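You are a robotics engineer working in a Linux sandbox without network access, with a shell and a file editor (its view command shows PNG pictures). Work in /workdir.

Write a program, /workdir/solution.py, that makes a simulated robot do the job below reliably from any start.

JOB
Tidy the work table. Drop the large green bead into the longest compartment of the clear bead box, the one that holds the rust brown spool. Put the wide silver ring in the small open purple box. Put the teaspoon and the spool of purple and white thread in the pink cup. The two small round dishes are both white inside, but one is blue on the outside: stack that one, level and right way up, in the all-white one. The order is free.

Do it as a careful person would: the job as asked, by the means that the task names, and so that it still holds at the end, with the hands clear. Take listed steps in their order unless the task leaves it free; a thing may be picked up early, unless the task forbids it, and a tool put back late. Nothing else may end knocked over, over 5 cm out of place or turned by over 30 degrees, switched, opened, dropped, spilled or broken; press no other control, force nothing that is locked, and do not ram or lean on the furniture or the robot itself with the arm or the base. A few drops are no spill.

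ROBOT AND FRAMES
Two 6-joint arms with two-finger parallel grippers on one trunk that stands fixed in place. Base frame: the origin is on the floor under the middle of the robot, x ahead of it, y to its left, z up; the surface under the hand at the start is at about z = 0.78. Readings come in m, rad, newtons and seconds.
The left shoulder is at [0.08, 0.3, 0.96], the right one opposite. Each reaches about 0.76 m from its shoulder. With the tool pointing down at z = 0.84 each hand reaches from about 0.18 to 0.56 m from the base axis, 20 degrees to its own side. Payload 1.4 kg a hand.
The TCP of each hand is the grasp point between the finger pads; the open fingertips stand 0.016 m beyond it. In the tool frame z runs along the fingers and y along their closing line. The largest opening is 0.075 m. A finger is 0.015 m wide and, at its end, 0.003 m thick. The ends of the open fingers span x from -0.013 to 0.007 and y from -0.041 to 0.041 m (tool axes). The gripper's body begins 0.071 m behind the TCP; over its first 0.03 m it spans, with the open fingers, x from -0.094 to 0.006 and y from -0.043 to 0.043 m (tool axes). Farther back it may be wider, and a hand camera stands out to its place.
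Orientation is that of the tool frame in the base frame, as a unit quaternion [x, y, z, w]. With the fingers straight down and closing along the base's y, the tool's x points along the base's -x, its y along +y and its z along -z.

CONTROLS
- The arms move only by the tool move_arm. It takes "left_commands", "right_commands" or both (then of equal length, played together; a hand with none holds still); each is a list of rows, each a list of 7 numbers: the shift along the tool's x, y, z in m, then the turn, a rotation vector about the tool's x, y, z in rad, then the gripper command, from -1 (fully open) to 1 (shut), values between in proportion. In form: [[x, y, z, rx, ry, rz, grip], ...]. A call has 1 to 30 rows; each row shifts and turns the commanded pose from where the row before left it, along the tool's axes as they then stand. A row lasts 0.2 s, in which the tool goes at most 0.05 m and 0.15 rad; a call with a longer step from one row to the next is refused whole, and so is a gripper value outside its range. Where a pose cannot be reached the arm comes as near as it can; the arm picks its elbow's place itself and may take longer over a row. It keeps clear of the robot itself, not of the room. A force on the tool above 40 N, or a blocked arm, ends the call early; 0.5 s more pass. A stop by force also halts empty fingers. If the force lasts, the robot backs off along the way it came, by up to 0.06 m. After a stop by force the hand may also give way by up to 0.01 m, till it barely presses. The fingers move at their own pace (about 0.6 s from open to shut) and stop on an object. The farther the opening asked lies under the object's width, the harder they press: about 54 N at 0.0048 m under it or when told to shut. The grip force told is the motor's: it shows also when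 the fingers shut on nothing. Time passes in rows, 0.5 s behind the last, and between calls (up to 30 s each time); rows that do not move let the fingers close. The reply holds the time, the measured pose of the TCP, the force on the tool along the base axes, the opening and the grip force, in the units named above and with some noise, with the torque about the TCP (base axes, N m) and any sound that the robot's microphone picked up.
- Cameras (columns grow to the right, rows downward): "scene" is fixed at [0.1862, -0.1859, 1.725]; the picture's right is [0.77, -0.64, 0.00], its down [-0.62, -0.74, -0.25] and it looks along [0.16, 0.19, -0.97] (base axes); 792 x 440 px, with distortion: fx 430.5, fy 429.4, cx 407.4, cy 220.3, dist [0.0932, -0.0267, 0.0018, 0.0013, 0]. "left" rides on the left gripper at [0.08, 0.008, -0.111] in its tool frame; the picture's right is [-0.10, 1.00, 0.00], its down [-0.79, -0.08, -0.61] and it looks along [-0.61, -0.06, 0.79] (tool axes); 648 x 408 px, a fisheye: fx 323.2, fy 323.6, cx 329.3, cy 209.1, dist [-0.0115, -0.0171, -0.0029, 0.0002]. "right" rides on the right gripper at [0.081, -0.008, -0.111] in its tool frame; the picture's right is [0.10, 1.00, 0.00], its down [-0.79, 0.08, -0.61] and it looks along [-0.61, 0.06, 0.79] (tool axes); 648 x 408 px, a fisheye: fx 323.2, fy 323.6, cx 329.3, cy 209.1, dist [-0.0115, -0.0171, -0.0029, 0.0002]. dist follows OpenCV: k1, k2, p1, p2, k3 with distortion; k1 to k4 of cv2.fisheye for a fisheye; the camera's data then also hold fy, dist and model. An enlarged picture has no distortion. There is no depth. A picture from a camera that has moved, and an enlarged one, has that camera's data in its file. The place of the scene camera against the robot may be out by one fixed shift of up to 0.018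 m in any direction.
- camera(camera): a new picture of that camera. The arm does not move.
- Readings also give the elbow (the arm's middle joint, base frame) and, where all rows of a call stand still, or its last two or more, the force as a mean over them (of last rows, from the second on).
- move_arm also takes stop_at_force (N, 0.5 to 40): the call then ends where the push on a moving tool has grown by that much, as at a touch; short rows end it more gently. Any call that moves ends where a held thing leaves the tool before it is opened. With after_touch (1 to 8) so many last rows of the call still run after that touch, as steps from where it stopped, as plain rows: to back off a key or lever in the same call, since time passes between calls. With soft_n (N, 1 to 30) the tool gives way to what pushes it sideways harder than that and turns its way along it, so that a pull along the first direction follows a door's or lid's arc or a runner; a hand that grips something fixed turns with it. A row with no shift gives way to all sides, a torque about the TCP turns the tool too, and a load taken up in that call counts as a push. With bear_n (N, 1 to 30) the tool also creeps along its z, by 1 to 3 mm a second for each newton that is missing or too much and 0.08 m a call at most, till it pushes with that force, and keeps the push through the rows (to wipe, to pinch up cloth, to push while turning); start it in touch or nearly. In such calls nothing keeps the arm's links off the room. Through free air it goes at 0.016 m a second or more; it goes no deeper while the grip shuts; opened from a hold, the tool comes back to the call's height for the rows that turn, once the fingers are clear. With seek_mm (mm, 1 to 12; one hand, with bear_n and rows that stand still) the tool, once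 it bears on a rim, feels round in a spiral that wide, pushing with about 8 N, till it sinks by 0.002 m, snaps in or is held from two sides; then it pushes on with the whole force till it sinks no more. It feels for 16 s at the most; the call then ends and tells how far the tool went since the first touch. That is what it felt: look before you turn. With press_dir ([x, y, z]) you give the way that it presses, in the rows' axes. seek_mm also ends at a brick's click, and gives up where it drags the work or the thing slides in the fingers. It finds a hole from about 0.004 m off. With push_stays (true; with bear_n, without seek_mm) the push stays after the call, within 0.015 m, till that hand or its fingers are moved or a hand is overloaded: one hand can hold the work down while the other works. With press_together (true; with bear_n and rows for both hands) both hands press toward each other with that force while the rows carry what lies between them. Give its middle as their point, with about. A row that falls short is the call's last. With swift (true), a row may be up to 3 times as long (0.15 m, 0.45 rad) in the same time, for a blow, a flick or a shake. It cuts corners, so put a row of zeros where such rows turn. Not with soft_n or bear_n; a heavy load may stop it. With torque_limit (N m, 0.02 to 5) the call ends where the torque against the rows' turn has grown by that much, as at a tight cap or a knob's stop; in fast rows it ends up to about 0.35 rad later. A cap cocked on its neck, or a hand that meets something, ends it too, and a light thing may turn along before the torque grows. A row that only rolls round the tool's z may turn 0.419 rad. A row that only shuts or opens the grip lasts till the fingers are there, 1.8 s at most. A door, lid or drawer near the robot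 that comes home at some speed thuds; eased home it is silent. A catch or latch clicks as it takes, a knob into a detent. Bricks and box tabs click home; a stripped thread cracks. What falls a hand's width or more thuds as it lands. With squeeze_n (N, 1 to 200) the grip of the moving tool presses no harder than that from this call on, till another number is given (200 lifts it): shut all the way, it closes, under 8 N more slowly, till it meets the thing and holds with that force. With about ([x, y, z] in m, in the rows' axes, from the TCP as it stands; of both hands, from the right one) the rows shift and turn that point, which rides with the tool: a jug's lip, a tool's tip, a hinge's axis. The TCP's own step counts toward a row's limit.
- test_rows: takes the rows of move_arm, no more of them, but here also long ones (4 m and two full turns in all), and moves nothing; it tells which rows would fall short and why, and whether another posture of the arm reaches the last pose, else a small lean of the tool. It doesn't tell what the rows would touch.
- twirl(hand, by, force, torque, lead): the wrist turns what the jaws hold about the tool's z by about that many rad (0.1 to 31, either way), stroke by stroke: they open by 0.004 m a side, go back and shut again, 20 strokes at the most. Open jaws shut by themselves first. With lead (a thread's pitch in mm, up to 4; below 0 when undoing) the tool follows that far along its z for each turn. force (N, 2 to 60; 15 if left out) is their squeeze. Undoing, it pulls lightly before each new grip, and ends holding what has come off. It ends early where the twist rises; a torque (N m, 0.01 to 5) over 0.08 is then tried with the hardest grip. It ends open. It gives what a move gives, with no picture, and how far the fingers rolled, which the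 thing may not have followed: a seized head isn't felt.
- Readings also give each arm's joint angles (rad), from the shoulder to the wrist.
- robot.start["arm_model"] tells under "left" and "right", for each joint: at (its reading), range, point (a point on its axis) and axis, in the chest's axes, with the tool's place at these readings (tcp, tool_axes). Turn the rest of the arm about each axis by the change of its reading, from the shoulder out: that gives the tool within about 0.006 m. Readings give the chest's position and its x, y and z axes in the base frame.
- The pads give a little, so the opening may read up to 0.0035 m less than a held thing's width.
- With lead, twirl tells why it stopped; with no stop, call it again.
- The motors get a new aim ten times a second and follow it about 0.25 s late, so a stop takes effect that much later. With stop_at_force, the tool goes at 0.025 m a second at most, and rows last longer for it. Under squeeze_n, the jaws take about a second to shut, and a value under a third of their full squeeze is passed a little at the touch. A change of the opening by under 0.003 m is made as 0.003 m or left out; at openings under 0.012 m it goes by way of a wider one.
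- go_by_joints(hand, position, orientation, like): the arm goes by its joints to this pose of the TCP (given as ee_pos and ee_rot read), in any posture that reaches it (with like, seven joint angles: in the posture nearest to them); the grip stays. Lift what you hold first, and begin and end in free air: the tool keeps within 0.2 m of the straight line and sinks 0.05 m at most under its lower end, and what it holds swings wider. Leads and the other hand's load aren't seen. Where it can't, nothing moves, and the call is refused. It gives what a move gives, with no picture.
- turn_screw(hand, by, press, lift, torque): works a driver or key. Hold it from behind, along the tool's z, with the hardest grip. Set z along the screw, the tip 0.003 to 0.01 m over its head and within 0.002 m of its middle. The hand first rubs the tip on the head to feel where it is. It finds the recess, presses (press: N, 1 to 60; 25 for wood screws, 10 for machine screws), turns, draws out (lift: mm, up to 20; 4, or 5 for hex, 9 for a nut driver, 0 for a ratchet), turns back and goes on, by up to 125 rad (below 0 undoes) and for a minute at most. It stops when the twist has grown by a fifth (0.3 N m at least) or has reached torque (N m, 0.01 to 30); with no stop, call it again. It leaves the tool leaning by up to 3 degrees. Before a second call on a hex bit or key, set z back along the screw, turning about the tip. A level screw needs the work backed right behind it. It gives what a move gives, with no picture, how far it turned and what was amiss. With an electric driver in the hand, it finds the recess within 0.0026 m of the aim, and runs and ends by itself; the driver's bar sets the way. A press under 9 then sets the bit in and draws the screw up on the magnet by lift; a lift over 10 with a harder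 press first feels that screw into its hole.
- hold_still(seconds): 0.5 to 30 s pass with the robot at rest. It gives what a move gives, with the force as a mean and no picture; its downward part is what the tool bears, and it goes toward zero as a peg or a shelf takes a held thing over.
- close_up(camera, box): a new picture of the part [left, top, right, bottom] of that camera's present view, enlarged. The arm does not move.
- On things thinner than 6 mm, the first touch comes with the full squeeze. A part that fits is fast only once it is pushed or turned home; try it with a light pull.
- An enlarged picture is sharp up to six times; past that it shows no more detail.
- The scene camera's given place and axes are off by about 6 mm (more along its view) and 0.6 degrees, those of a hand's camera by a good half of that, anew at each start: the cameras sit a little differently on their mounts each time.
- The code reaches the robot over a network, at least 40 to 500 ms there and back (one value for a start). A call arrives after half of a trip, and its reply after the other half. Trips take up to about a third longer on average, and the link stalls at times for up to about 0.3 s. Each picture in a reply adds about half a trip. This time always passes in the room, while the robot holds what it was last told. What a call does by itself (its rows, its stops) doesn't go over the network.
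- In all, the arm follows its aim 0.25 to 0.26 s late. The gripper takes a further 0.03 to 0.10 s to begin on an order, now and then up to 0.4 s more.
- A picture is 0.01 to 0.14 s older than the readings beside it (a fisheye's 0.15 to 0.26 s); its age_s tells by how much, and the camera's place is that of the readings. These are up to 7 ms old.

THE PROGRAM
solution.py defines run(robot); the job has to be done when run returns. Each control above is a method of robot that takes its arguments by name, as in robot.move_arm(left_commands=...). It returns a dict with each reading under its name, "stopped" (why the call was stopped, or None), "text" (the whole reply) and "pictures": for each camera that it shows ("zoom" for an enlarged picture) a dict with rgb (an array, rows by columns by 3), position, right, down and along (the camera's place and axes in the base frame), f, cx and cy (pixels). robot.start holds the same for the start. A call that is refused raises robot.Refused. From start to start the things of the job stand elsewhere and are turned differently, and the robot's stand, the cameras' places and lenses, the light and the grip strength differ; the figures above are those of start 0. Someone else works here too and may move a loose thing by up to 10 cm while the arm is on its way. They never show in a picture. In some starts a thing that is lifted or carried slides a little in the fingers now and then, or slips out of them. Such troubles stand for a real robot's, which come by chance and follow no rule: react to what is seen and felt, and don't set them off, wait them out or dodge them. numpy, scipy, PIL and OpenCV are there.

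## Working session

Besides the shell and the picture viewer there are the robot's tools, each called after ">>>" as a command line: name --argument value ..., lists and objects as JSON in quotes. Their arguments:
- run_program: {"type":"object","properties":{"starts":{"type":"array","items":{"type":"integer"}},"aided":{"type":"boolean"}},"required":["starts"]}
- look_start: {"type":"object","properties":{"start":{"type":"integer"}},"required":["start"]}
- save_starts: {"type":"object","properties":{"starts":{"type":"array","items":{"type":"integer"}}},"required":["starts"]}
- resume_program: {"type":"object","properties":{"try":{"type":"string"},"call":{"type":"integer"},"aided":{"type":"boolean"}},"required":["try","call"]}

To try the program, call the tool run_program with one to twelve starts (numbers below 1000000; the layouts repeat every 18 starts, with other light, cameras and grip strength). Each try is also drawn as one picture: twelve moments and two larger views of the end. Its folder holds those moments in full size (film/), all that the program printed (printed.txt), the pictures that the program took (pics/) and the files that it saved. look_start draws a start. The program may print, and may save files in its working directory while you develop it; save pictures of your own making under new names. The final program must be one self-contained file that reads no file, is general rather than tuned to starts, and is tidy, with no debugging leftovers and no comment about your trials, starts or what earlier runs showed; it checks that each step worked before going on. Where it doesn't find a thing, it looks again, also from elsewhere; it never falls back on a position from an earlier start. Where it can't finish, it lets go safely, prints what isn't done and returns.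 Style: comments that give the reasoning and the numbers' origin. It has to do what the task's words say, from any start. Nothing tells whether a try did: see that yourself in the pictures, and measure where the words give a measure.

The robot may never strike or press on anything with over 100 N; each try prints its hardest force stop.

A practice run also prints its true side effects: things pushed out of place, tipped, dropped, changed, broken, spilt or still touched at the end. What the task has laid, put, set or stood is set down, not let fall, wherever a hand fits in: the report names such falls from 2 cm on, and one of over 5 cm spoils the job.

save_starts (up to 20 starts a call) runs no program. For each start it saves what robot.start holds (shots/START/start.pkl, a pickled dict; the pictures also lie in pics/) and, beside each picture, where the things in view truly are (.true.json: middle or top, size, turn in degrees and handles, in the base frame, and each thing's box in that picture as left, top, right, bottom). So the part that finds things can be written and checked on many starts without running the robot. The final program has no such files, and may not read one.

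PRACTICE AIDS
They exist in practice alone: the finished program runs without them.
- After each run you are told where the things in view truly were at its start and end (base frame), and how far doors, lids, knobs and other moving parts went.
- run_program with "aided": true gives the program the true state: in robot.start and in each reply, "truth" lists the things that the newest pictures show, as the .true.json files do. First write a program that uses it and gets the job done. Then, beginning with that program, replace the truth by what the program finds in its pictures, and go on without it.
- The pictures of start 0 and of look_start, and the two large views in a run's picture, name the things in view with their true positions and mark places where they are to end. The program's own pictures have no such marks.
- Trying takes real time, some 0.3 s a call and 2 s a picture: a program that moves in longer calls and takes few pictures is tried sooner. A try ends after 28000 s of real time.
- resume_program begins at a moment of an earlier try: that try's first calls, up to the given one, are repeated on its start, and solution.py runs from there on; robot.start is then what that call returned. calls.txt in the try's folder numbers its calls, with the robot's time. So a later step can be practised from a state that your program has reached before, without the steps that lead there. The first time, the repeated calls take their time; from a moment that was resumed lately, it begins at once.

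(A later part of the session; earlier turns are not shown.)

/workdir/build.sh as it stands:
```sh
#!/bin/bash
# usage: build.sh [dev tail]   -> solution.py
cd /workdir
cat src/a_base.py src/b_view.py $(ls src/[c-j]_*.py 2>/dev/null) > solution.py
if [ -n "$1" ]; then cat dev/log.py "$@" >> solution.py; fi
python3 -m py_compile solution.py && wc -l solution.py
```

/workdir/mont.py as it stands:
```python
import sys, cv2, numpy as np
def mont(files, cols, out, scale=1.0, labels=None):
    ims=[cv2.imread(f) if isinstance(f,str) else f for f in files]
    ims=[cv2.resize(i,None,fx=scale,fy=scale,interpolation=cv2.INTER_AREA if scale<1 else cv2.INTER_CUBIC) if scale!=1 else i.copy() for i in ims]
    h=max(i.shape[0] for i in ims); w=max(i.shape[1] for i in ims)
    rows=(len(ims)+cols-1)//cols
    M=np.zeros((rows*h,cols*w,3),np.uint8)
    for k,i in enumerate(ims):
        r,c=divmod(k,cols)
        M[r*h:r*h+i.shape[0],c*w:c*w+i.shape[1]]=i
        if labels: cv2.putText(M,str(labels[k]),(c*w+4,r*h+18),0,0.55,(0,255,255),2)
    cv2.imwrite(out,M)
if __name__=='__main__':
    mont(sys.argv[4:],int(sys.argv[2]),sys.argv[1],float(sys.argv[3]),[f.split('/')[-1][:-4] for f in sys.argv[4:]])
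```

View /tmp/s.png

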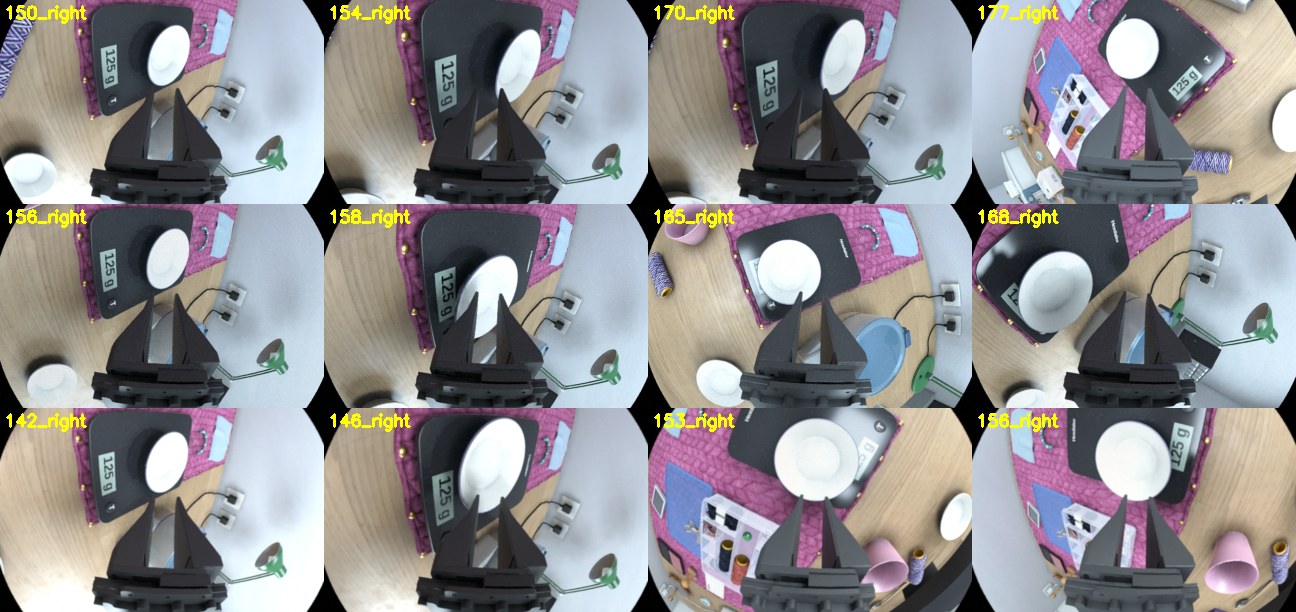

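>>> run_program --starts '[455,456,457,458,459,460]'

```text
start 455: the program ran to its end; ended at 450 s after 275 calls; force stops 0; side effects: none; picture: runs/058_start455/film.png
truly, at the start (base frame, m): large green ceramic bead middle [0.539, 0.157, 0.787], turned 3.0 degrees; long cell of the bead box top [0.71, 0.15, 0.786], turned -90.0 degrees; wide silver ring middle [0.537, 0.288, 0.783], turned 168.0 degrees; flat bracelet box middle [0.38, 0.332, 0.793], turned 102.0 degrees; bead spoon middle [0.393, 0.09, 0.787], turned -43.0 degrees; weighing cup middle [0.496, -0.07, 0.818], turned 136.0 degrees; spool of purple and white waxed thread middle [0.351, -0.159, 0.799], turned 84.0 degrees; dish for finished pieces middle [0.708, -0.135, 0.814], turned -90.0 degrees; trinket dish middle [0.526, -0.332, 0.792], turned -110.0 degrees; start key of the ultrasonic cleaner middle [0.633, -0.34, 0.831], slid to -0.0 (shut 0.0, open 0.002); bead scale tare button middle [0.604, -0.19, 0.803], slid to -0.0 (shut 0.0, open 0.002); silver flower link middle [0.659, 0.249, 0.789], turned -114.0 degrees; silver flower link middle [0.658, 0.235, 0.787], turned -48.0 degrees; lid middle [0.615, -0.49, 0.874], turned -90.0 degrees; silver flower link middle [0.669, 0.245, 0.788], turned -70.0 degrees; silver flower link middle [0.672, 0.256, 0.788], turned -42.0 degrees
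truly, at the end (base frame, m): large green ceramic bead middle [0.699, 0.081, 0.793], turned 173.0 degrees; long cell of the bead box top [0.71, 0.15, 0.786], turned -90.0 degrees; wide silver ring middle [0.378, 0.332, 0.786], turned 78.0 degrees; flat bracelet box middle [0.38, 0.332, 0.793], turned 102.0 degrees; bead spoon middle [0.467, -0.078, 0.854], turned 15.0 degrees; weighing cup middle [0.494, -0.071, 0.818], turned 135.0 degrees; spool of purple and white waxed thread middle [0.497, -0.069, 0.829], turned 7.0 degrees; dish for finished pieces middle [0.53, -0.334, 0.803], turned -125.0 degrees; trinket dish middle [0.526, -0.332, 0.792], turned -110.0 degrees; brass bangle middle [0.43, 0.75, 0.784], turned -90.0 degrees; lid middle [0.615, -0.49, 0.874], turned -90.0 degrees; lid middle [0.615, -0.585, 0.874], turned -90.0 degrees; jar of wooden beads middle [0.615, -0.49, 0.829], turned -90.0 degrees; jar of turquoise glass beads middle [0.615, -0.585, 0.829], turned -90.0 degrees; start key of the UV lamp middle [0.665, 0.575, 0.869], slid to -0.0 (shut 0.0, open 0.002); start key of the ultrasonic cleaner middle [0.633, -0.34, 0.831], slid to -0.0 (shut 0.0, open 0.002)
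truly, parts that move: start key of the ultrasonic cleaner slides from 0 (shut) to 2 (open) mm: -0 at the start, -0 to -0 on the way, -0 at the end; bead scale tare button slides from 0 (shut) to 2 (open) mm: -0 at the start, -0 to -0 on the way, -0 at the end; lid of the ultrasonic cleaner turns from 0 (shut) to 102 (open) degrees: -0 at the start, -0 to -0 on the way, -0 at the end; start key of the UV lamp slides from 0 (shut) to 2 (open) mm: -0 at the start, -0 to -0 on the way, -0 at the end
The bead is in the bead box.
The ring is in the purple box.
The blue dish is in the white dish.
The spool is in the cup.
The spoon is in the cup.

start 456: the program ran to its end; ended at 495 s after 263 calls; force stops 0; side effects: none; picture: runs/058_start456/film.png
truly, at the start (base frame, m): large green ceramic bead middle [0.5, 0.172, 0.787], turned 150.0 degrees; long cell of the bead box top [0.66, 0.1, 0.786], turned -90.0 degrees; wide silver ring middle [0.435, 0.302, 0.783], turned -149.0 degrees; flat bracelet box middle [0.379, 0.181, 0.793], turned 6.0 degrees; bead spoon middle [0.326, -0.028, 0.787], turned -121.0 degrees; weighing cup middle [0.462, -0.042, 0.818], turned -172.0 degrees; spool of purple and white waxed thread middle [0.344, -0.196, 0.799], turned -16.0 degrees; dish for finished pieces middle [0.658, -0.185, 0.814], turned -90.0 degrees; trinket dish middle [0.344, -0.365, 0.792], turned -89.0 degrees; bead scale tare button middle [0.554, -0.24, 0.803], slid to -0.0 (shut 0.0, open 0.002); start key of the ultrasonic cleaner middle [0.583, -0.39, 0.831], slid to -0.0 (shut 0.0, open 0.002); silver flower link middle [0.609, 0.199, 0.789], turned -114.0 degrees; silver flower link middle [0.608, 0.185, 0.787], turned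 -48.0 degrees; silver flower link middle [0.622, 0.206, 0.788], turned -42.0 degrees; ultrasonic cleaner middle [0.666, -0.39, 0.833], turned -90.0 degrees; bead scale middle [0.64, -0.185, 0.793], turned -90.0 degrees
truly, at the end (base frame, m): large green ceramic bead middle [0.654, 0.028, 0.795], turned 89.0 degrees; long cell of the bead box top [0.66, 0.1, 0.786], turned -90.0 degrees; wide silver ring middle [0.38, 0.179, 0.786], turned -105.0 degrees; flat bracelet box middle [0.379, 0.181, 0.793], turned 6.0 degrees; bead spoon middle [0.49, -0.051, 0.853], turned 166.0 degrees; weighing cup middle [0.462, -0.042, 0.818], turned -172.0 degrees; spool of purple and white waxed thread middle [0.461, -0.043, 0.829], turned -28.0 degrees; dish for finished pieces middle [0.343, -0.368, 0.803], turned 165.0 degrees; trinket dish middle [0.345, -0.365, 0.792], turned -85.0 degrees; brass bangle middle [0.38, 0.7, 0.784], turned -90.0 degrees; lid middle [0.565, -0.54, 0.874], turned -90.0 degrees; jar of wooden beads middle [0.565, -0.54, 0.829], turned -90.0 degrees; lid middle [0.565, -0.635, 0.874], turned -90.0 degrees; jar of turquoise glass beads middle [0.565, -0.635, 0.829], turned -90.0 degrees; start key of the UV lamp middle [0.615, 0.525, 0.869], slid to -0.0 (shut 0.0, open 0.002); start key of the ultrasonic cleaner middle [0.583, -0.39, 0.831], slid to -0.0 (shut 0.0, open 0.002)
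truly, parts that move: bead scale tare button slides from 0 (shut) to 2 (open) mm: -0 at the start, -0 to -0 on the way, -0 at the end; start key of the ultrasonic cleaner slides from 0 (shut) to 2 (open) mm: -0 at the start, -0 to -0 on the way, -0 at the end; lid of the ultrasonic cleaner turns from 0 (shut) to 102 (open) degrees: -0 at the start, -0 to -0 on the way, -0 at the end; start key of the UV lamp slides from 0 (shut) to 2 (open) mm: -0 at the start, -0 to -0 on the way, -0 at the end; tray of the UV lamp slides from 0 (shut) to 92 (open) mm: 0 at the start, 0 to 0 on the way, 0 at the end
The bead is in the bead box.
The ring is in the purple box.
The blue dish is in the white dish.
The spool is in the cup.
The spoon is in the cup.

start 457: the program ran to its end; ended at 465 s after 274 calls; force stops 0; side effects: none; picture: runs/058_start457/film.png
truly, at the start (base frame, m): large green ceramic bead middle [0.592, 0.144, 0.787], turned 160.0 degrees; long cell of the bead box top [0.76, 0.2, 0.786], turned -90.0 degrees; wide silver ring middle [0.515, 0.29, 0.783], turned 28.0 degrees; flat bracelet box middle [0.5, 0.206, 0.793], turned 108.0 degrees; bead spoon middle [0.364, 0.226, 0.787], turned 94.0 degrees; weighing cup middle [0.423, 0.039, 0.818], turned 104.0 degrees; spool of purple and white waxed thread middle [0.537, -0.048, 0.799], turned -37.0 degrees; dish for finished pieces middle [0.758, -0.085, 0.814], turned -90.0 degrees; trinket dish middle [0.497, -0.232, 0.792], turned 66.0 degrees; start key of the ultrasonic cleaner middle [0.683, -0.29, 0.831], slid to -0.0 (shut 0.0, open 0.002); lid middle [0.665, -0.44, 0.874], turned -90.0 degrees; jar of wooden beads middle [0.665, -0.44, 0.829], turned -90.0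 degrees; bead scale tare button middle [0.654, -0.14, 0.803], slid to -0.0 (shut 0.0, open 0.002); silver flower link middle [0.709, 0.299, 0.789], turned -114.0 degrees; silver flower link middle [0.719, 0.295, 0.788], turned -70.0 degrees; silver flower link middle [0.722, 0.306, 0.788], turned -42.0 degrees
truly, at the end (base frame, m): large green ceramic bead middle [0.751, 0.116, 0.795], turned -141.0 degrees; long cell of the bead box top [0.76, 0.2, 0.786], turned -90.0 degrees; wide silver ring middle [0.499, 0.204, 0.786], turned 178.0 degrees; flat bracelet box middle [0.5, 0.206, 0.793], turned 108.0 degrees; bead spoon middle [0.453, 0.021, 0.852], turned 149.0 degrees; weighing cup middle [0.424, 0.039, 0.818], turned 104.0 degrees; spool of purple and white waxed thread middle [0.42, 0.042, 0.829], turned -59.0 degrees; dish for finished pieces middle [0.5, -0.233, 0.803], turned -97.0 degrees; trinket dish middle [0.496, -0.232, 0.792], turned 67.0 degrees; brass bangle middle [0.48, 0.8, 0.784], turned -90.0 degrees; lid middle [0.665, -0.535, 0.874], turned -90.0 degrees; lid middle [0.665, -0.44, 0.874], turned -90.0 degrees; jar of turquoise glass beads middle [0.665, -0.535, 0.829], turned -90.0 degrees; jar of wooden beads middle [0.665, -0.44, 0.829], turned -90.0 degrees
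truly, parts that move: start key of the ultrasonic cleaner slides from 0 (shut) to 2 (open) mm: -0 at the start, -0 to -0 on the way, -0 at the end; bead scale tare button slides from 0 (shut) to 2 (open) mm: -0 at the start, -0 to -0 on the way, -0 at the end; lid of the ultrasonic cleaner turns from 0 (shut) to 102 (open) degrees: -0 at the start, -0 to -0 on the way, -0 at the end
The bead is in the bead box.
The ring is in the purple box.
The blue dish is in the white dish.
The spool is in the cup.
The spoon is in the cup.

start 458: the program ran to its end; ended at 662 s after 375 calls; force stops 0; side effects: none; picture: runs/058_start458/film.png
truly, at the start (base frame, m): large green ceramic bead middle [0.456, 0.15, 0.787], turned -104.0 degrees; long cell of the bead box top [0.71, 0.05, 0.786], turned -90.0 degrees; wide silver ring middle [0.449, 0.286, 0.783], turned 88.0 degrees; flat bracelet box middle [0.366, 0.165, 0.793], turned -30.0 degrees; bead spoon middle [0.454, -0.008, 0.787], turned -157.0 degrees; weighing cup middle [0.455, -0.184, 0.818], turned -174.0 degrees; spool of purple and white waxed thread middle [0.318, -0.095, 0.799], turned -86.0 degrees; dish for finished pieces middle [0.708, -0.235, 0.814], turned -90.0 degrees; trinket dish middle [0.452, -0.351, 0.792], turned 107.0 degrees; bead scale tare button middle [0.604, -0.29, 0.803], slid to -0.0 (shut 0.0, open 0.002); start key of the ultrasonic cleaner middle [0.633, -0.44, 0.831], slid to -0.0 (shut 0.0, open 0.002); bead scale middle [0.69, -0.235, 0.793], turned -90.0 degrees; silver flower link middle [0.659, 0.149, 0.789], turned -114.0 degrees; start key of the UV lamp middle [0.665, 0.475, 0.869], slid to -0.0 (shut 0.0, open 0.002); silver flower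 link middle [0.658, 0.135, 0.787], turned -48.0 degrees; silver flower link middle [0.672, 0.156, 0.788], turned -42.0 degrees
truly, at the end (base frame, m): large green ceramic bead middle [0.713, 0.01, 0.793], turned -38.0 degrees; long cell of the bead box top [0.71, 0.05, 0.786], turned -90.0 degrees; wide silver ring middle [0.382, 0.25, 0.786], turned -78.0 degrees; flat bracelet box middle [0.382, 0.249, 0.793], turned -27.0 degrees; bead spoon middle [0.491, -0.197, 0.85], turned 161.0 degrees; weighing cup middle [0.456, -0.185, 0.818], turned -173.0 degrees; spool of purple and white waxed thread middle [0.452, -0.182, 0.829], turned 160.0 degrees; dish for finished pieces middle [0.455, -0.354, 0.803], turned -113.0 degrees; trinket dish middle [0.451, -0.351, 0.792], turned 107.0 degrees; brass bangle middle [0.43, 0.65, 0.784], turned -90.0 degrees; lid middle [0.615, -0.59, 0.874], turned -90.0 degrees; jar of wooden beads middle [0.615, -0.59, 0.829], turned -90.0 degrees; start key of the ultrasonic cleaner middle [0.633, -0.44, 0.831], slid to -0.0 (shut 0.0, open 0.002); mould of pink resin gel middle [0.605, 0.65, 0.788], turned -90.0 degrees; start key of the UV lamp middle [0.665, 0.475, 0.869], slid to -0.0 (shut 0.0, open 0.002)
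truly, parts that move: bead scale tare button slides from 0 (shut) to 2 (open) mm: -0 at the start, -0 to -0 on the way, -0 at the end; start key of the ultrasonic cleaner slides from 0 (shut) to 2 (open) mm: -0 at the start, -0 to -0 on the way, -0 at the end; start key of the UV lamp slides from 0 (shut) to 2 (open) mm: -0 at the start, -0 to -0 on the way, -0 at the end; lid of the ultrasonic cleaner turns from 0 (shut) to 102 (open) degrees: -0 at the start, -0 to -0 on the way, -0 at the end; tray of the UV lamp slides from 0 (shut) to 92 (open) mm: 0 at the start, 0 to 0 on the way, 0 at the end
Setback with the spoon: the spoon is not where it was.
Setback with the spoon: the spoon is not where it was.
The bead is in the bead box.
The ring is in the purple box.
The blue dish is in the white dish.
The spool is in the cup.
The spoon is in the cup.

start 459: the program ran to its end; ended at 463 s after 286 calls; force stops 0; side effects: none; picture: runs/058_start459/film.png
truly, at the start (base frame, m): large green ceramic bead middle [0.529, 0.307, 0.787], turned -86.0 degrees; long cell of the bead box top [0.71, 0.15, 0.786], turned -90.0 degrees; wide silver ring middle [0.485, 0.303, 0.783], turned 1.0 degrees; flat bracelet box middle [0.42, 0.218, 0.793], turned 0.0 degrees; bead spoon middle [0.361, 0.089, 0.787], turned 31.0 degrees; weighing cup middle [0.488, -0.044, 0.818], turned -72.0 degrees; spool of purple and white waxed thread middle [0.372, -0.094, 0.799], turned 100.0 degrees; dish for finished pieces middle [0.708, -0.135, 0.814], turned -90.0 degrees; trinket dish middle [0.425, -0.241, 0.792], turned -44.0 degrees; start key of the ultrasonic cleaner middle [0.633, -0.34, 0.831], slid to -0.0 (shut 0.0, open 0.002); bead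 scale tare button middle [0.604, -0.19, 0.803], slid to -0.0 (shut 0.0, open 0.002); brass bangle middle [0.43, 0.75, 0.784], turned -90.0 degrees; lid middle [0.615, -0.49, 0.874], turned -90.0 degrees; jar of wooden beads middle [0.615, -0.49, 0.829], turned -90.0 degrees; ultrasonic cleaner middle [0.716, -0.34, 0.833], turned -90.0 degrees; lid of the ultrasonic cleaner middle [0.729, -0.34, 0.89], turned to -0.0 degrees (shut 0.0, open 102.0)
truly, at the end (base frame, m): large green ceramic bead middle [0.71, 0.13, 0.795], turned -92.0 degrees; long cell of the bead box top [0.71, 0.15, 0.786], turned -90.0 degrees; wide silver ring middle [0.419, 0.219, 0.786], turned 0.0 degrees; flat bracelet box middle [0.42, 0.218, 0.793], turned 0.0 degrees; bead spoon middle [0.478, -0.072, 0.853], turned 82.0 degrees; weighing cup middle [0.488, -0.044, 0.818], turned -72.0 degrees; spool of purple and white waxed thread middle [0.492, -0.044, 0.829], turned -73.0 degrees; dish for finished pieces middle [0.423, -0.241, 0.803], turned -68.0 degrees; trinket dish middle [0.425, -0.241, 0.792], turned -44.0 degrees; brass bangle middle [0.43, 0.75, 0.784], turned -90.0 degrees; lid middle [0.615, -0.585, 0.874], turned -90.0 degrees; lid middle [0.615, -0.49, 0.874], turned -90.0 degrees; jar of turquoise glass beads middle [0.615, -0.585, 0.829], turned -90.0 degrees; jar of wooden beads middle [0.615, -0.49, 0.829], turned -90.0 degrees; start key of the UV lamp middle [0.665, 0.575, 0.869], slid to -0.0 (shut 0.0, open 0.002)
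truly, parts that move: start key of the ultrasonic cleaner slides from 0 (shut) to 2 (open) mm: -0 at the start, -0 to -0 on the way, -0 at the end; bead scale tare button slides from 0 (shut) to 2 (open) mm: -0 at the start, -0 to -0 on the way, -0 at the end; lid of the ultrasonic cleaner turns from 0 (shut) to 102 (open) degrees: -0 at the start, -0 to -0 on the way, -0 at the end; start key of the UV lamp slides from 0 (shut) to 2 (open) mm: -0 at the start, -0 to -0 on the way, -0 at the end
Setback with the bead: the bead is not where it was.
The bead is in the bead box.
The ring is in the purple box.
The blue dish is in the white dish.
The spool is in the cup.
The spoon is in the cup.

start 460: the program ran to its end; ended at 439 s after 267 calls; force stops 0; side effects: none; picture: runs/058_start460/film.png
truly, at the start (base frame, m): large green ceramic bead middle [0.442, 0.18, 0.787], turned -60.0 degrees; long cell of the bead box top [0.71, 0.05, 0.786], turned -90.0 degrees; wide silver ring middle [0.403, 0.137, 0.783], turned 86.0 degrees; flat bracelet box middle [0.501, 0.07, 0.793], turned 99.0 degrees; bead spoon middle [0.342, -0.063, 0.787], turned 59.0 degrees; weighing cup middle [0.507, -0.152, 0.818], turned -177.0 degrees; spool of purple and white waxed thread middle [0.35, -0.205, 0.799], turned 20.0 degrees; dish for finished pieces middle [0.708, -0.235, 0.814], turned -90.0 degrees; trinket dish middle [0.471, -0.345, 0.792], turned 98.0 degrees; bead scale tare button middle [0.604, -0.29, 0.803], slid to -0.0 (shut 0.0, open 0.002); start key of the ultrasonic cleaner middle [0.633, -0.44, 0.831], slid to -0.0 (shut 0.0, open 0.002); bead scale middle [0.69, -0.235, 0.793], turned -90.0 degrees; silver flower link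 middle [0.661, 0.157, 0.787], turned -10.0 degrees; silver flower link middle [0.659, 0.149, 0.789], turned -114.0 degrees; start key of the UV lamp middle [0.665, 0.475, 0.869], slid to -0.0 (shut 0.0, open 0.002); silver flower link middle [0.658, 0.135, 0.787], turned -48.0 degrees
truly, at the end (base frame, m): large green ceramic bead middle [0.704, 0.031, 0.793], turned 17.0 degrees; long cell of the bead box top [0.71, 0.05, 0.786], turned -90.0 degrees; wide silver ring middle [0.503, 0.071, 0.786], turned -176.0 degrees; flat bracelet box middle [0.501, 0.07, 0.793], turned 99.0 degrees; bead spoon middle [0.498, -0.178, 0.854], turned 71.0 degrees; weighing cup middle [0.507, -0.152, 0.818], turned -177.0 degrees; spool of purple and white waxed thread middle [0.507, -0.149, 0.829], turned 64.0 degrees; dish for finished pieces middle [0.476, -0.346, 0.803], turned -88.0 degrees; trinket dish middle [0.471, -0.345, 0.792], turned 98.0 degrees; brass bangle middle [0.43, 0.65, 0.784], turned -90.0 degrees; lid middle [0.615, -0.59, 0.874], turned -90.0 degrees; jar of wooden beads middle [0.615, -0.59, 0.829], turned -90.0 degrees; lid middle [0.615, -0.685, 0.874], turned -90.0 degrees; start key of the ultrasonic cleaner middle [0.633, -0.44, 0.831], slid to -0.0 (shut 0.0, open 0.002); mould of pink resin gel middle [0.605, 0.65, 0.788], turned -90.0 degrees; jar of turquoise glass beads middle [0.615, -0.685, 0.829], turned -90.0 degrees
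truly, parts that move: bead scale tare button slides from 0 (shut) to 2 (open) mm: -0 at the start, -0 to -0 on the way, -0 at the end; start key of the ultrasonic cleaner slides from 0 (shut) to 2 (open) mm: -0 at the start, -0 to -0 on the way, -0 at the end; start key of the UV lamp slides from 0 (shut) to 2 (open) mm: -0 at the start, -0 to -0 on the way, -0 at the end; lid of the ultrasonic cleaner turns from 0 (shut) to 102 (open) degrees: -0 at the start, -0 to -0 on the way, -0 at the end
The bead is in the bead box.
The ring is in the purple box.
The blue dish is in the white dish.
The spool is in the cup.
The spoon is in the cup.
```

```bash
cd /workdir; P=runs/058_start458/pics; ls $P/*.png | xargs -n1 basename | sort -n | tail -n 32 | tr '\n' ' '; python3 mont.py /tmp/s.png 5 0.45 $(ls $P/*.png | sort -t/ -k4 -n | tail -n 30 | head -n 20)
```

```text
240_left.png 250_right.png 253_right.png 262_left.png 266_left.png 284_left.png 291_right.png 294_right.png 299_right.png 303_right.png 309_left.png 313_left.png 331_left.png 338_right.png 341_right.png 346_right.png 349_right.png 356_right.png 359_right.png 369_right.png 371_right.png 374_left.png 381_right.png 383_right.png 384_left.png 389_right.png 391_right.png 392_left.png 398_right.png 400_right.png 401_left.png 414_left.png 
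```

View /tmp/s.png

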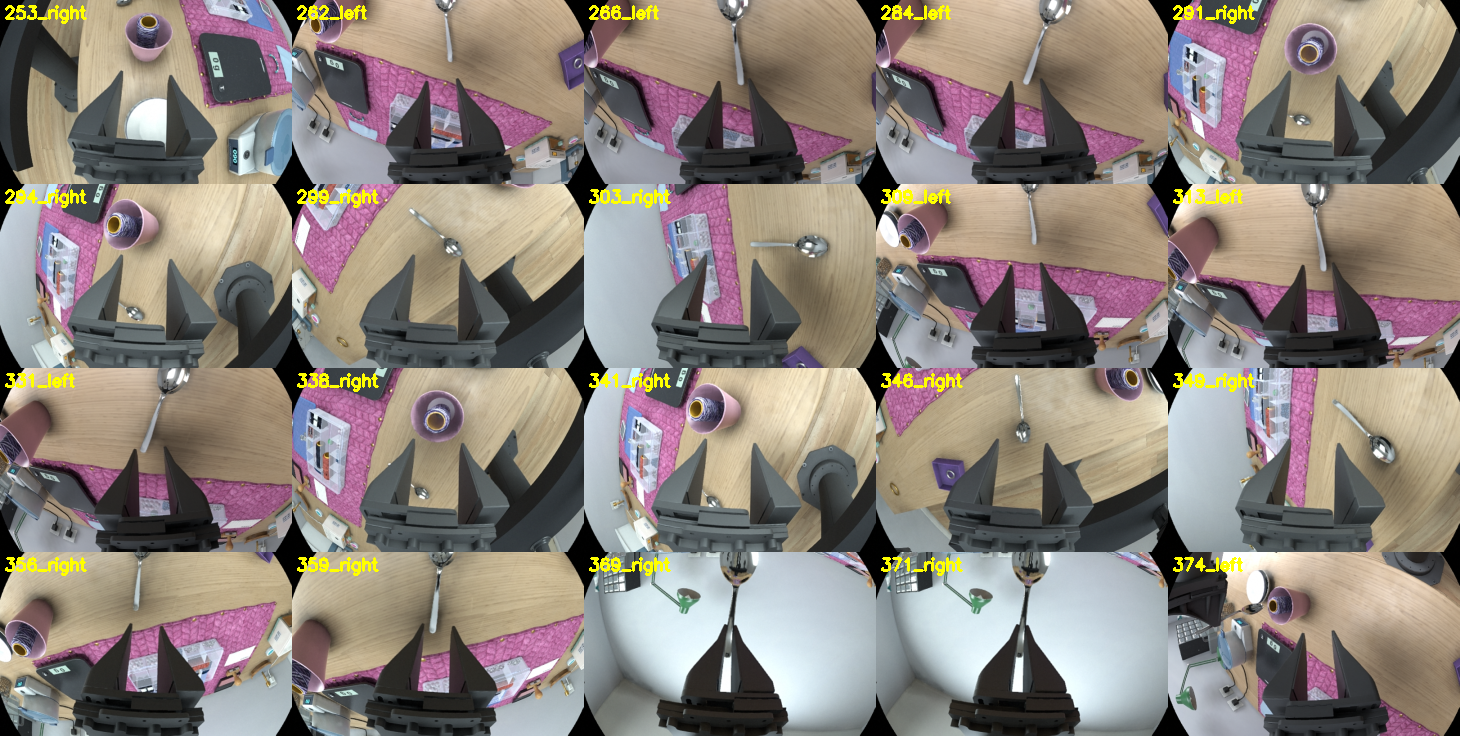

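```bash
cd /workdir; cat dev/full.py | head -70; ./build.sh dev/full.py
```

```text
TRACE = open('trace.txt', 'w')
NAMES={'large green ceramic bead':'bead','wide silver ring':'ring','flat bracelet box':'purple box','long cell of the bead box':'bead box','bead spoon':'spoon','weighing cup':'cup','spool of purple and white waxed thread':'spool','dish for finished pieces':'blue dish','trinket dish':'white dish'}
DEV = {}
def tr(*a):
    R = DEV['R']; t = next((l[3]['t'] for l in LOG[::-1] if l[0] != 'note' and 't' in l[3]), 0)
    pics = sum(l[0] == 'camera' for l in LOG)
    print('%3d p%d %5.1f' % (R.n, pics, t), *a, file=TRACE, flush=True)
def mm(v): return '(' + ' '.join('%.1f' % (1000 * x) for x in v) + ')'
def vs_truth(th):
    T = {NAMES.get(k): v for k, v in DEV['R'].truth.items()}
    p = th.at(np.array([0, CELL_Y, 0])) if th.name == 'bead box' else th.middle
    s = '%s %s c%.2f s%.2f' % (th.name, p.round(3), th.contrast, th.seen)
    if th.name in T:
        t = T[th.name]; P = th.shape.period
        s += ' err' + mm(p - np.array(t.get('centre') or t['top']))
        if P: s += ' %.0f' % np.degrees((heading_of(th.axes[:, 0]) - rad(t['yaw']) + P / 2) % P - P / 2)
    return s
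def wrap_fn(owner, name, after=None, before=None):
    f = owner[name] if isinstance(owner, dict) else getattr(owner, name)
    def g(*a, **k):
        if before: before(*a, **k)
        t0 = time.process_time()
        try: r = f(*a, **k)
        except Setback as e:
            if not getattr(e, 'told', 0): tr('SETBACK in', name, e); e.told = 1
            raise
        DEV['dt'] = time.process_time() - t0
        if after: after(r, *a, **k)
        return r
    if isinstance(owner, dict): owner[name] = g
    else: setattr(owner, name, g)
def posetext(tcp, axes):
    z = axes[:, 2]
    return '%s h%d t%d camz%+.0f' % (tcp.round(3), np.degrees(heading_of(z)), np.degrees(np.arccos(np.clip(-z[2], -1, 1))), 1000 * (axes @ CAMERA_SEAT)[2])
def snap(bench):
    return dict(things={n: (t.position, t.axes) for n, t in bench.things.items()},
                held={a.name: (a.held.name, a.held.position, a.held.axes) for a in bench.arms if a.held})
def after_survey(r, b):
    for th in b.things.values(): tr('survey', vs_truth(th))
    pickle.dump(dict(cal=[(a.offsets, a.mount, a.kin.shift) for a in b.arms], slabs=[s and vars(s) for s in (b.mat, b.scale)], clutter=b.clutter.astype(np.float32), **snap(b)), open('bench.pkl', 'wb'))
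G = globals()
wrap_fn(Bench, '__init__', lambda r, b, robot: DEV.update(B=b))
wrap_fn(Bench, 'survey', after_survey)
wrap_fn(Bench, 'follow_up', lambda r, b, n, *a, **k: tr('follow_up', r, vs_truth(b.things[n]) if n in b.things else n))
wrap_fn(Bench, 'find_again', lambda r, b, n: tr('found', r, vs_truth(b.things[n]) if n in b.things else n), lambda b, n, *a: tr('find_again', n))
wrap_fn(Bench, 'travel', lambda r, b, a, g, *x: r or tr('NO WAY', a.name, posetext(*a.kin.pose(g))))
wrap_fn(Arm, 'look', lambda r, a: a.grain and (note('play', r.play), tr('  look', a.name[0], mm(a.pose[0] - a.kin.pose(a.read_angles + a.offsets)[0]))), lambda a: note('state', snap(DEV['B'])))
wrap_fn(Arm, 'advance', lambda r, a, *x, **k: tr('  adv' if r else 'BLOCKED', a.name[0], mm(a.miss), 'lead', mm(a.kin.pose(a.command)[0] - a.kin.pose(a.aim)[0]), 'z%.4f' % a.pose[0][2], 'F', np.round(a.readings[a.name + '_ft_force'])))
wrap_fn(Arm, 'allows', lambda r, a, p: r or tr('DISALLOWED', a.name, posetext(*a.kin.pose(p[-1])), LOG[-1][3].get('text', '')[:200].replace(chr(10), ' ')))
wrap_fn(Arm, 'set_opening', lambda r, a, *x, **k: tr('  opening', a.name[0], x, a.opening, a.readings[a.name + '_grip_force'], a.pose[0].round(4)))
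wrap_fn(G, 'plan_grasp', lambda r, b, j, *a: tr('GRASP' if not any(x.held for x in b.arms) else '  prospect', j.name, '%.0f' % r[0], r[1] and r[1].name, r[1] and posetext(r[2].tcps, r[2].axes), 'cpu%.0f' % DEV['dt']))
def after_place(r, b, arm, j, held, *a):
    if arm.held is held and r[1] is not None:
        th = held.out_of(r[1].tcps, r[1].axes)
        tr('PLACE', j.name, '%.0f' % r[0], posetext(r[1].tcps, r[1].axes), 'low%.3f' % th.at(th.shape.points)[:, 2].min(), 'held', mm(held.middle), held.axes[:, 0].round(2), held.axes[:, 2].round(2), 'c%.2f' % held.contrast, 'open', arm.opening, vs_truth(arm.carried()).split('err')[-1])
wrap_fn(G, 'plan_place', after_place)
wrap_fn(G, 'is_done', lambda r, b, j, *a: tr('DONE', j.name, r, vs_truth(b.things[j.name]) if j.name in b.things else ''))
for n_ in ('take', 'put', 'lay_down', 'close_in'): wrap_fn(G, n_)
_run = run
def run(robot):
    def body(R):
        DEV['R'] = R; _run(R)
    dev_run(robot, body)

def before_let_go(bench, arm, *a):
    if DEV['R'].truth: DEV['R'].camera(camera=arm.name)
    th = arm.carried()
    tr('RELEASE', vs_truth(th), 'low%.3f' % th.at(th.shape.points)[:, 2].min(), 'tilt', DEV['R'].truth.get({v: k for k, v in NAMES.items()}[th.name], {}).get('tilt'))
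wrap_fn(G, 'let_go', None, before_let_go)
def in_hand_after(r, j, b, arm, v, beside):
2323 solution.py
```

>>> run_program --starts '[458]'

```text
start 458: the program ran to its end; ended at 582 s after 339 calls; force stops 0; side effects: none; picture: runs/059_start458/film.png
truly, at the start (base frame, m): large green ceramic bead middle [0.456, 0.15, 0.787], turned -104.0 degrees; long cell of the bead box top [0.71, 0.05, 0.786], turned -90.0 degrees; wide silver ring middle [0.449, 0.286, 0.783], turned 88.0 degrees; flat bracelet box middle [0.366, 0.165, 0.793], turned -30.0 degrees; bead spoon middle [0.454, -0.008, 0.787], turned -157.0 degrees; weighing cup middle [0.455, -0.184, 0.818], turned -174.0 degrees; spool of purple and white waxed thread middle [0.318, -0.095, 0.799], turned -86.0 degrees; dish for finished pieces middle [0.708, -0.235, 0.814], turned -90.0 degrees; trinket dish middle [0.452, -0.351, 0.792], turned 107.0 degrees; bead scale tare button middle [0.604, -0.29, 0.803], slid to -0.0 (shut 0.0, open 0.002); start key of the ultrasonic cleaner middle [0.633, -0.44, 0.831], slid to -0.0 (shut 0.0, open 0.002); bead scale middle [0.69, -0.235, 0.793], turned -90.0 degrees; silver flower link middle [0.659, 0.149, 0.789], turned -114.0 degrees; start key of the UV lamp middle [0.665, 0.475, 0.869], slid to -0.0 (shut 0.0, open 0.002); silver flower link middle [0.658, 0.135, 0.787], turned -48.0 degrees; silver flower link middle [0.672, 0.156, 0.788], turned -42.0 degrees
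truly, at the end (base frame, m): large green ceramic bead middle [0.7, -0.029, 0.795], turned 21.0 degrees; long cell of the bead box top [0.71, 0.05, 0.786], turned -90.0 degrees; wide silver ring middle [0.367, 0.168, 0.786], turned 59.0 degrees; flat bracelet box middle [0.366, 0.165, 0.793], turned -30.0 degrees; bead spoon middle [0.471, -0.217, 0.85], turned 120.0 degrees; weighing cup middle [0.455, -0.184, 0.818], turned -174.0 degrees; spool of purple and white waxed thread middle [0.45, -0.179, 0.829], turned -132.0 degrees; dish for finished pieces middle [0.456, -0.35, 0.803], turned -129.0 degrees; trinket dish middle [0.452, -0.351, 0.792], turned 107.0 degrees; brass bangle middle [0.43, 0.65, 0.784], turned -90.0 degrees; jar of wooden beads middle [0.615, -0.59, 0.829], turned -90.0 degrees; lid middle [0.615, -0.685, 0.874], turned -90.0 degrees; start key of the ultrasonic cleaner middle [0.633, -0.44, 0.831], slid to -0.0 (shut 0.0, open 0.002); mould of pink resin gel middle [0.605, 0.65, 0.788], turned -90.0 degrees; jar of turquoise glass beads middle [0.615, -0.685, 0.829], turned -90.0 degrees; start key of the UV lamp middle [0.665, 0.475, 0.869], slid to -0.0 (shut 0.0, open 0.002)
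truly, parts that move: bead scale tare button slides from 0 (shut) to 2 (open) mm: -0 at the start, -0 to -0 on the way, -0 at the end; start key of the ultrasonic cleaner slides from 0 (shut) to 2 (open) mm: -0 at the start, -0 to -0 on the way, -0 at the end; start key of the UV lamp slides from 0 (shut) to 2 (open) mm: -0 at the start, -0 to -0 on the way, -0 at the end; lid of the ultrasonic cleaner turns from 0 (shut) to 102 (open) degrees: -0 at the start, -0 to -0 on the way, -0 at the end; tray of the UV lamp slides from 0 (shut) to 92 (open) mm: 0 at the start, 0 to 0 on the way, 0 at the end
Setback with the blue dish: the blue dish is not where it was.
Setback with the spoon: the spoon is not where it was.
The bead is in the bead box.
The ring is in the purple box.
The blue dish is in the white dish.
The spool is in the cup.
The spoon is in the cup.
calls 339 cpu 83
```

```bash
cd /workdir; cp clean_055.py solution.py; awk '/GRASP spoon/{f=1} f' runs/059_start458/trace.txt | cut -c1-150 | grep -v "look" | head -60
```

```text
232 p54 412.9 GRASP spoon -17 left [0.483 0.005 0.797] h-20 t14 camz+94 cpu0
233 p54 414.4   opening l (0.028,) 0.0279 0.2 [0.2436 0.5161 0.9819]
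236 p55 418.8 follow_up True spoon [ 0.455 -0.01   0.787] c0.70 s0.56
238 p55 423.1   adv l (0.4 0.9 1.1) lead (0.5 -2.6 9.3) z0.8319 F [-0. -0. -1.]
239 p56 423.1 follow_up True spoon [ 0.454 -0.01   0.787] c0.54 s0.60
240 p56 425.2   adv l (0.4 -1.3 -0.2) lead (-0.1 -1.8 11.4) z0.8332 F [ 1. -1. -2.]
242 p56 428.6   adv l (0.9 -0.4 1.3) lead (0.5 -0.9 8.7) z0.8057 F [ 6. -4. -2.]
245 p56 433.6   adv l (0.1 -0.3 -2.2) lead (-1.7 -0.6 -3.5) z0.7991 F [-2.  1.  2.]
246 p56 436.1   opening l (0.0, 25) 0.0016 25.0 [0.4859 0.001  0.8006]
247 p56 437.2   opening l (0.028,) 0.0276 0.0 [4.855e-01 5.000e-04 7.995e-01]
252 p56 446.6   adv l (-0.8 0.9 0.3) lead (-2.1 0.9 -6.1) z0.8326 F [-2.  1.  1.]
253 p57 446.6 follow_up False spoon [ 0.454 -0.01   0.787] c0.54 s0.60
253 p57 446.6 SETBACK in take the spoon is not where it was
262 p59 463.0 cup fallen? False
262 p59 463.0 find_again spoon
270 p61 479.4 found True spoon [0.455 0.    0.787] c0.69 s1.00
272 p61 485.5 GRASP spoon -20 left [0.486 0.002 0.797] h-44 t14 camz+94 cpu1
273 p61 487.0   opening l (0.028,) 0.0276 0.0 [0.2476 0.5171 0.98  ]
276 p62 491.4 follow_up True spoon [0.453 0.    0.787] c0.67 s0.48
279 p62 496.7   adv l (-0.6 -0.9 0.0) lead (-2.6 -0.5 2.6) z0.8329 F [ 0. -0.  1.]
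280 p63 496.7 follow_up True spoon [0.451 0.    0.787] c0.53 s0.59
282 p63 499.9   adv l (-0.5 -0.8 1.6) lead (-3.0 -0.7 7.6) z0.8314 F [ 8. -3. -0.]
284 p63 503.1   adv l (0.9 -1.0 -0.5) lead (-3.0 0.4 -1.8) z0.8075 F [-6.  3. -0.]
287 p63 507.3   adv l (0.5 -0.1 -2.7) lead (-1.2 -0.8 -2.1) z0.7996 F [-2.  1.  2.]
288 p63 509.4   opening l (0.0, 25) 0.0069 31.0 [0.4825 0.0028 0.7988]
289 p63 511.9 PLACE spoon -4 [ 0.481 -0.209  0.902] h-45 t85 camz-70 low0.802 held (33.3 -0.3 6.1) [ 0.98 -0.   -0.17] [-0.17 -0.17 -0.97] c0.00 open 
298 p66 521.9 follow_up True cup [ 0.456 -0.187  0.817] c0.82 s0.71
298 p66 521.9 PLACE spoon -9 [ 0.472 -0.215  0.896] h-59 t85 camz-70 low0.796 held (33.3 -0.3 6.1) [ 0.98 -0.   -0.17] [-0.17 -0.17 -0.97] c0.00 open 
300 p66 526.7   adv l (0.6 0.5 1.1) lead (-0.2 0.3 11.1) z0.9940 F [-2.  1. -3.]
302 p66 529.9   adv l (1.2 0.7 -1.1) lead (-4.0 -1.4 21.3) z0.9962 F [ 2. -0. -4.]
306 p69 532.0 PLACE spoon -6 [ 0.472 -0.215  0.896] h-59 t85 camz-70 low0.796 held (33.3 -0.3 6.1) [ 0.98 -0.   -0.17] [-0.17 -0.17 -0.97] c0.00 open 
308 p69 536.4   adv l (0.1 0.1 -1.0) lead (-3.0 0.9 0.2) z0.9961 F [ 1. -0.  0.]
311 p69 540.5   adv l (-0.6 -0.1 -0.4) lead (-1.2 -1.7 15.6) z0.9955 F [ 0.  0. -1.]
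315 p72 542.5 HOLD moved 2.8 turn 0.6 spoon [ 0.485 -0.236  0.96 ] c0.67 s0.79 tilt 76 None
315 p72 542.5 PLACE spoon -5 [ 0.472 -0.214  0.898] h-59 t84 camz-69 low0.796 held (34.7 -0.3 7.7) [ 0.99 -0.   -0.16] [-0.16 -0.17 -0.97] c0.00 open 
318 p72 548.0   adv l (1.1 -1.0 2.5) lead (-1.9 -1.6 -3.5) z0.9942 F [-1. -0. -0.]
321 p72 552.0   adv l (0.2 -0.5 1.6) lead (-3.8 0.2 -3.1) z0.9630 F [ 0. -1.  1.]
325 p75 554.1 HOLD moved 1.5 turn 0.6 spoon [ 0.483 -0.234  0.928] c0.62 s0.89 tilt 74 None
325 p75 554.1 PLACE spoon -5 [ 0.472 -0.214  0.897] h-59 t84 camz-70 low0.796 held (34.2 -0.3 7.0) [ 0.99 -0.   -0.17] [-0.17 -0.17 -0.97] c0.00 open 
326 p75 557.1   adv l (-1.5 -0.6 -0.8) lead (-2.3 0.2 -5.5) z0.9648 F [-0.  1.  2.]
329 p75 561.3   adv l (-0.5 -0.9 0.5) lead (-1.5 -0.2 19.8) z0.9535 F [ 2. -3. -3.]
330 p75 563.8   adv l (0.4 0.8 0.1) lead (-1.9 0.7 -5.2) z0.9264 F [ 0. -2.  2.]
331 p75 566.1   adv l (1.1 0.8 -0.1) lead (-1.8 1.3 -4.9) z0.8972 F [-0.  0.  2.]
331 p75 566.1 RELEASE spoon [ 0.472 -0.218  0.863] c0.00 s0.00 low0.796 tilt None
332 p75 567.2   opening l (0.015899999999999997,) 0.0159 0.1 [ 0.4704 -0.2144  0.8965]
335 p76 571.8 follow_up True cup [ 0.456 -0.187  0.817] c0.93 s0.55
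335 p76 571.8 DONE spoon True standing spoon [ 0.456 -0.187  0.887] c0.00 s0.00
```

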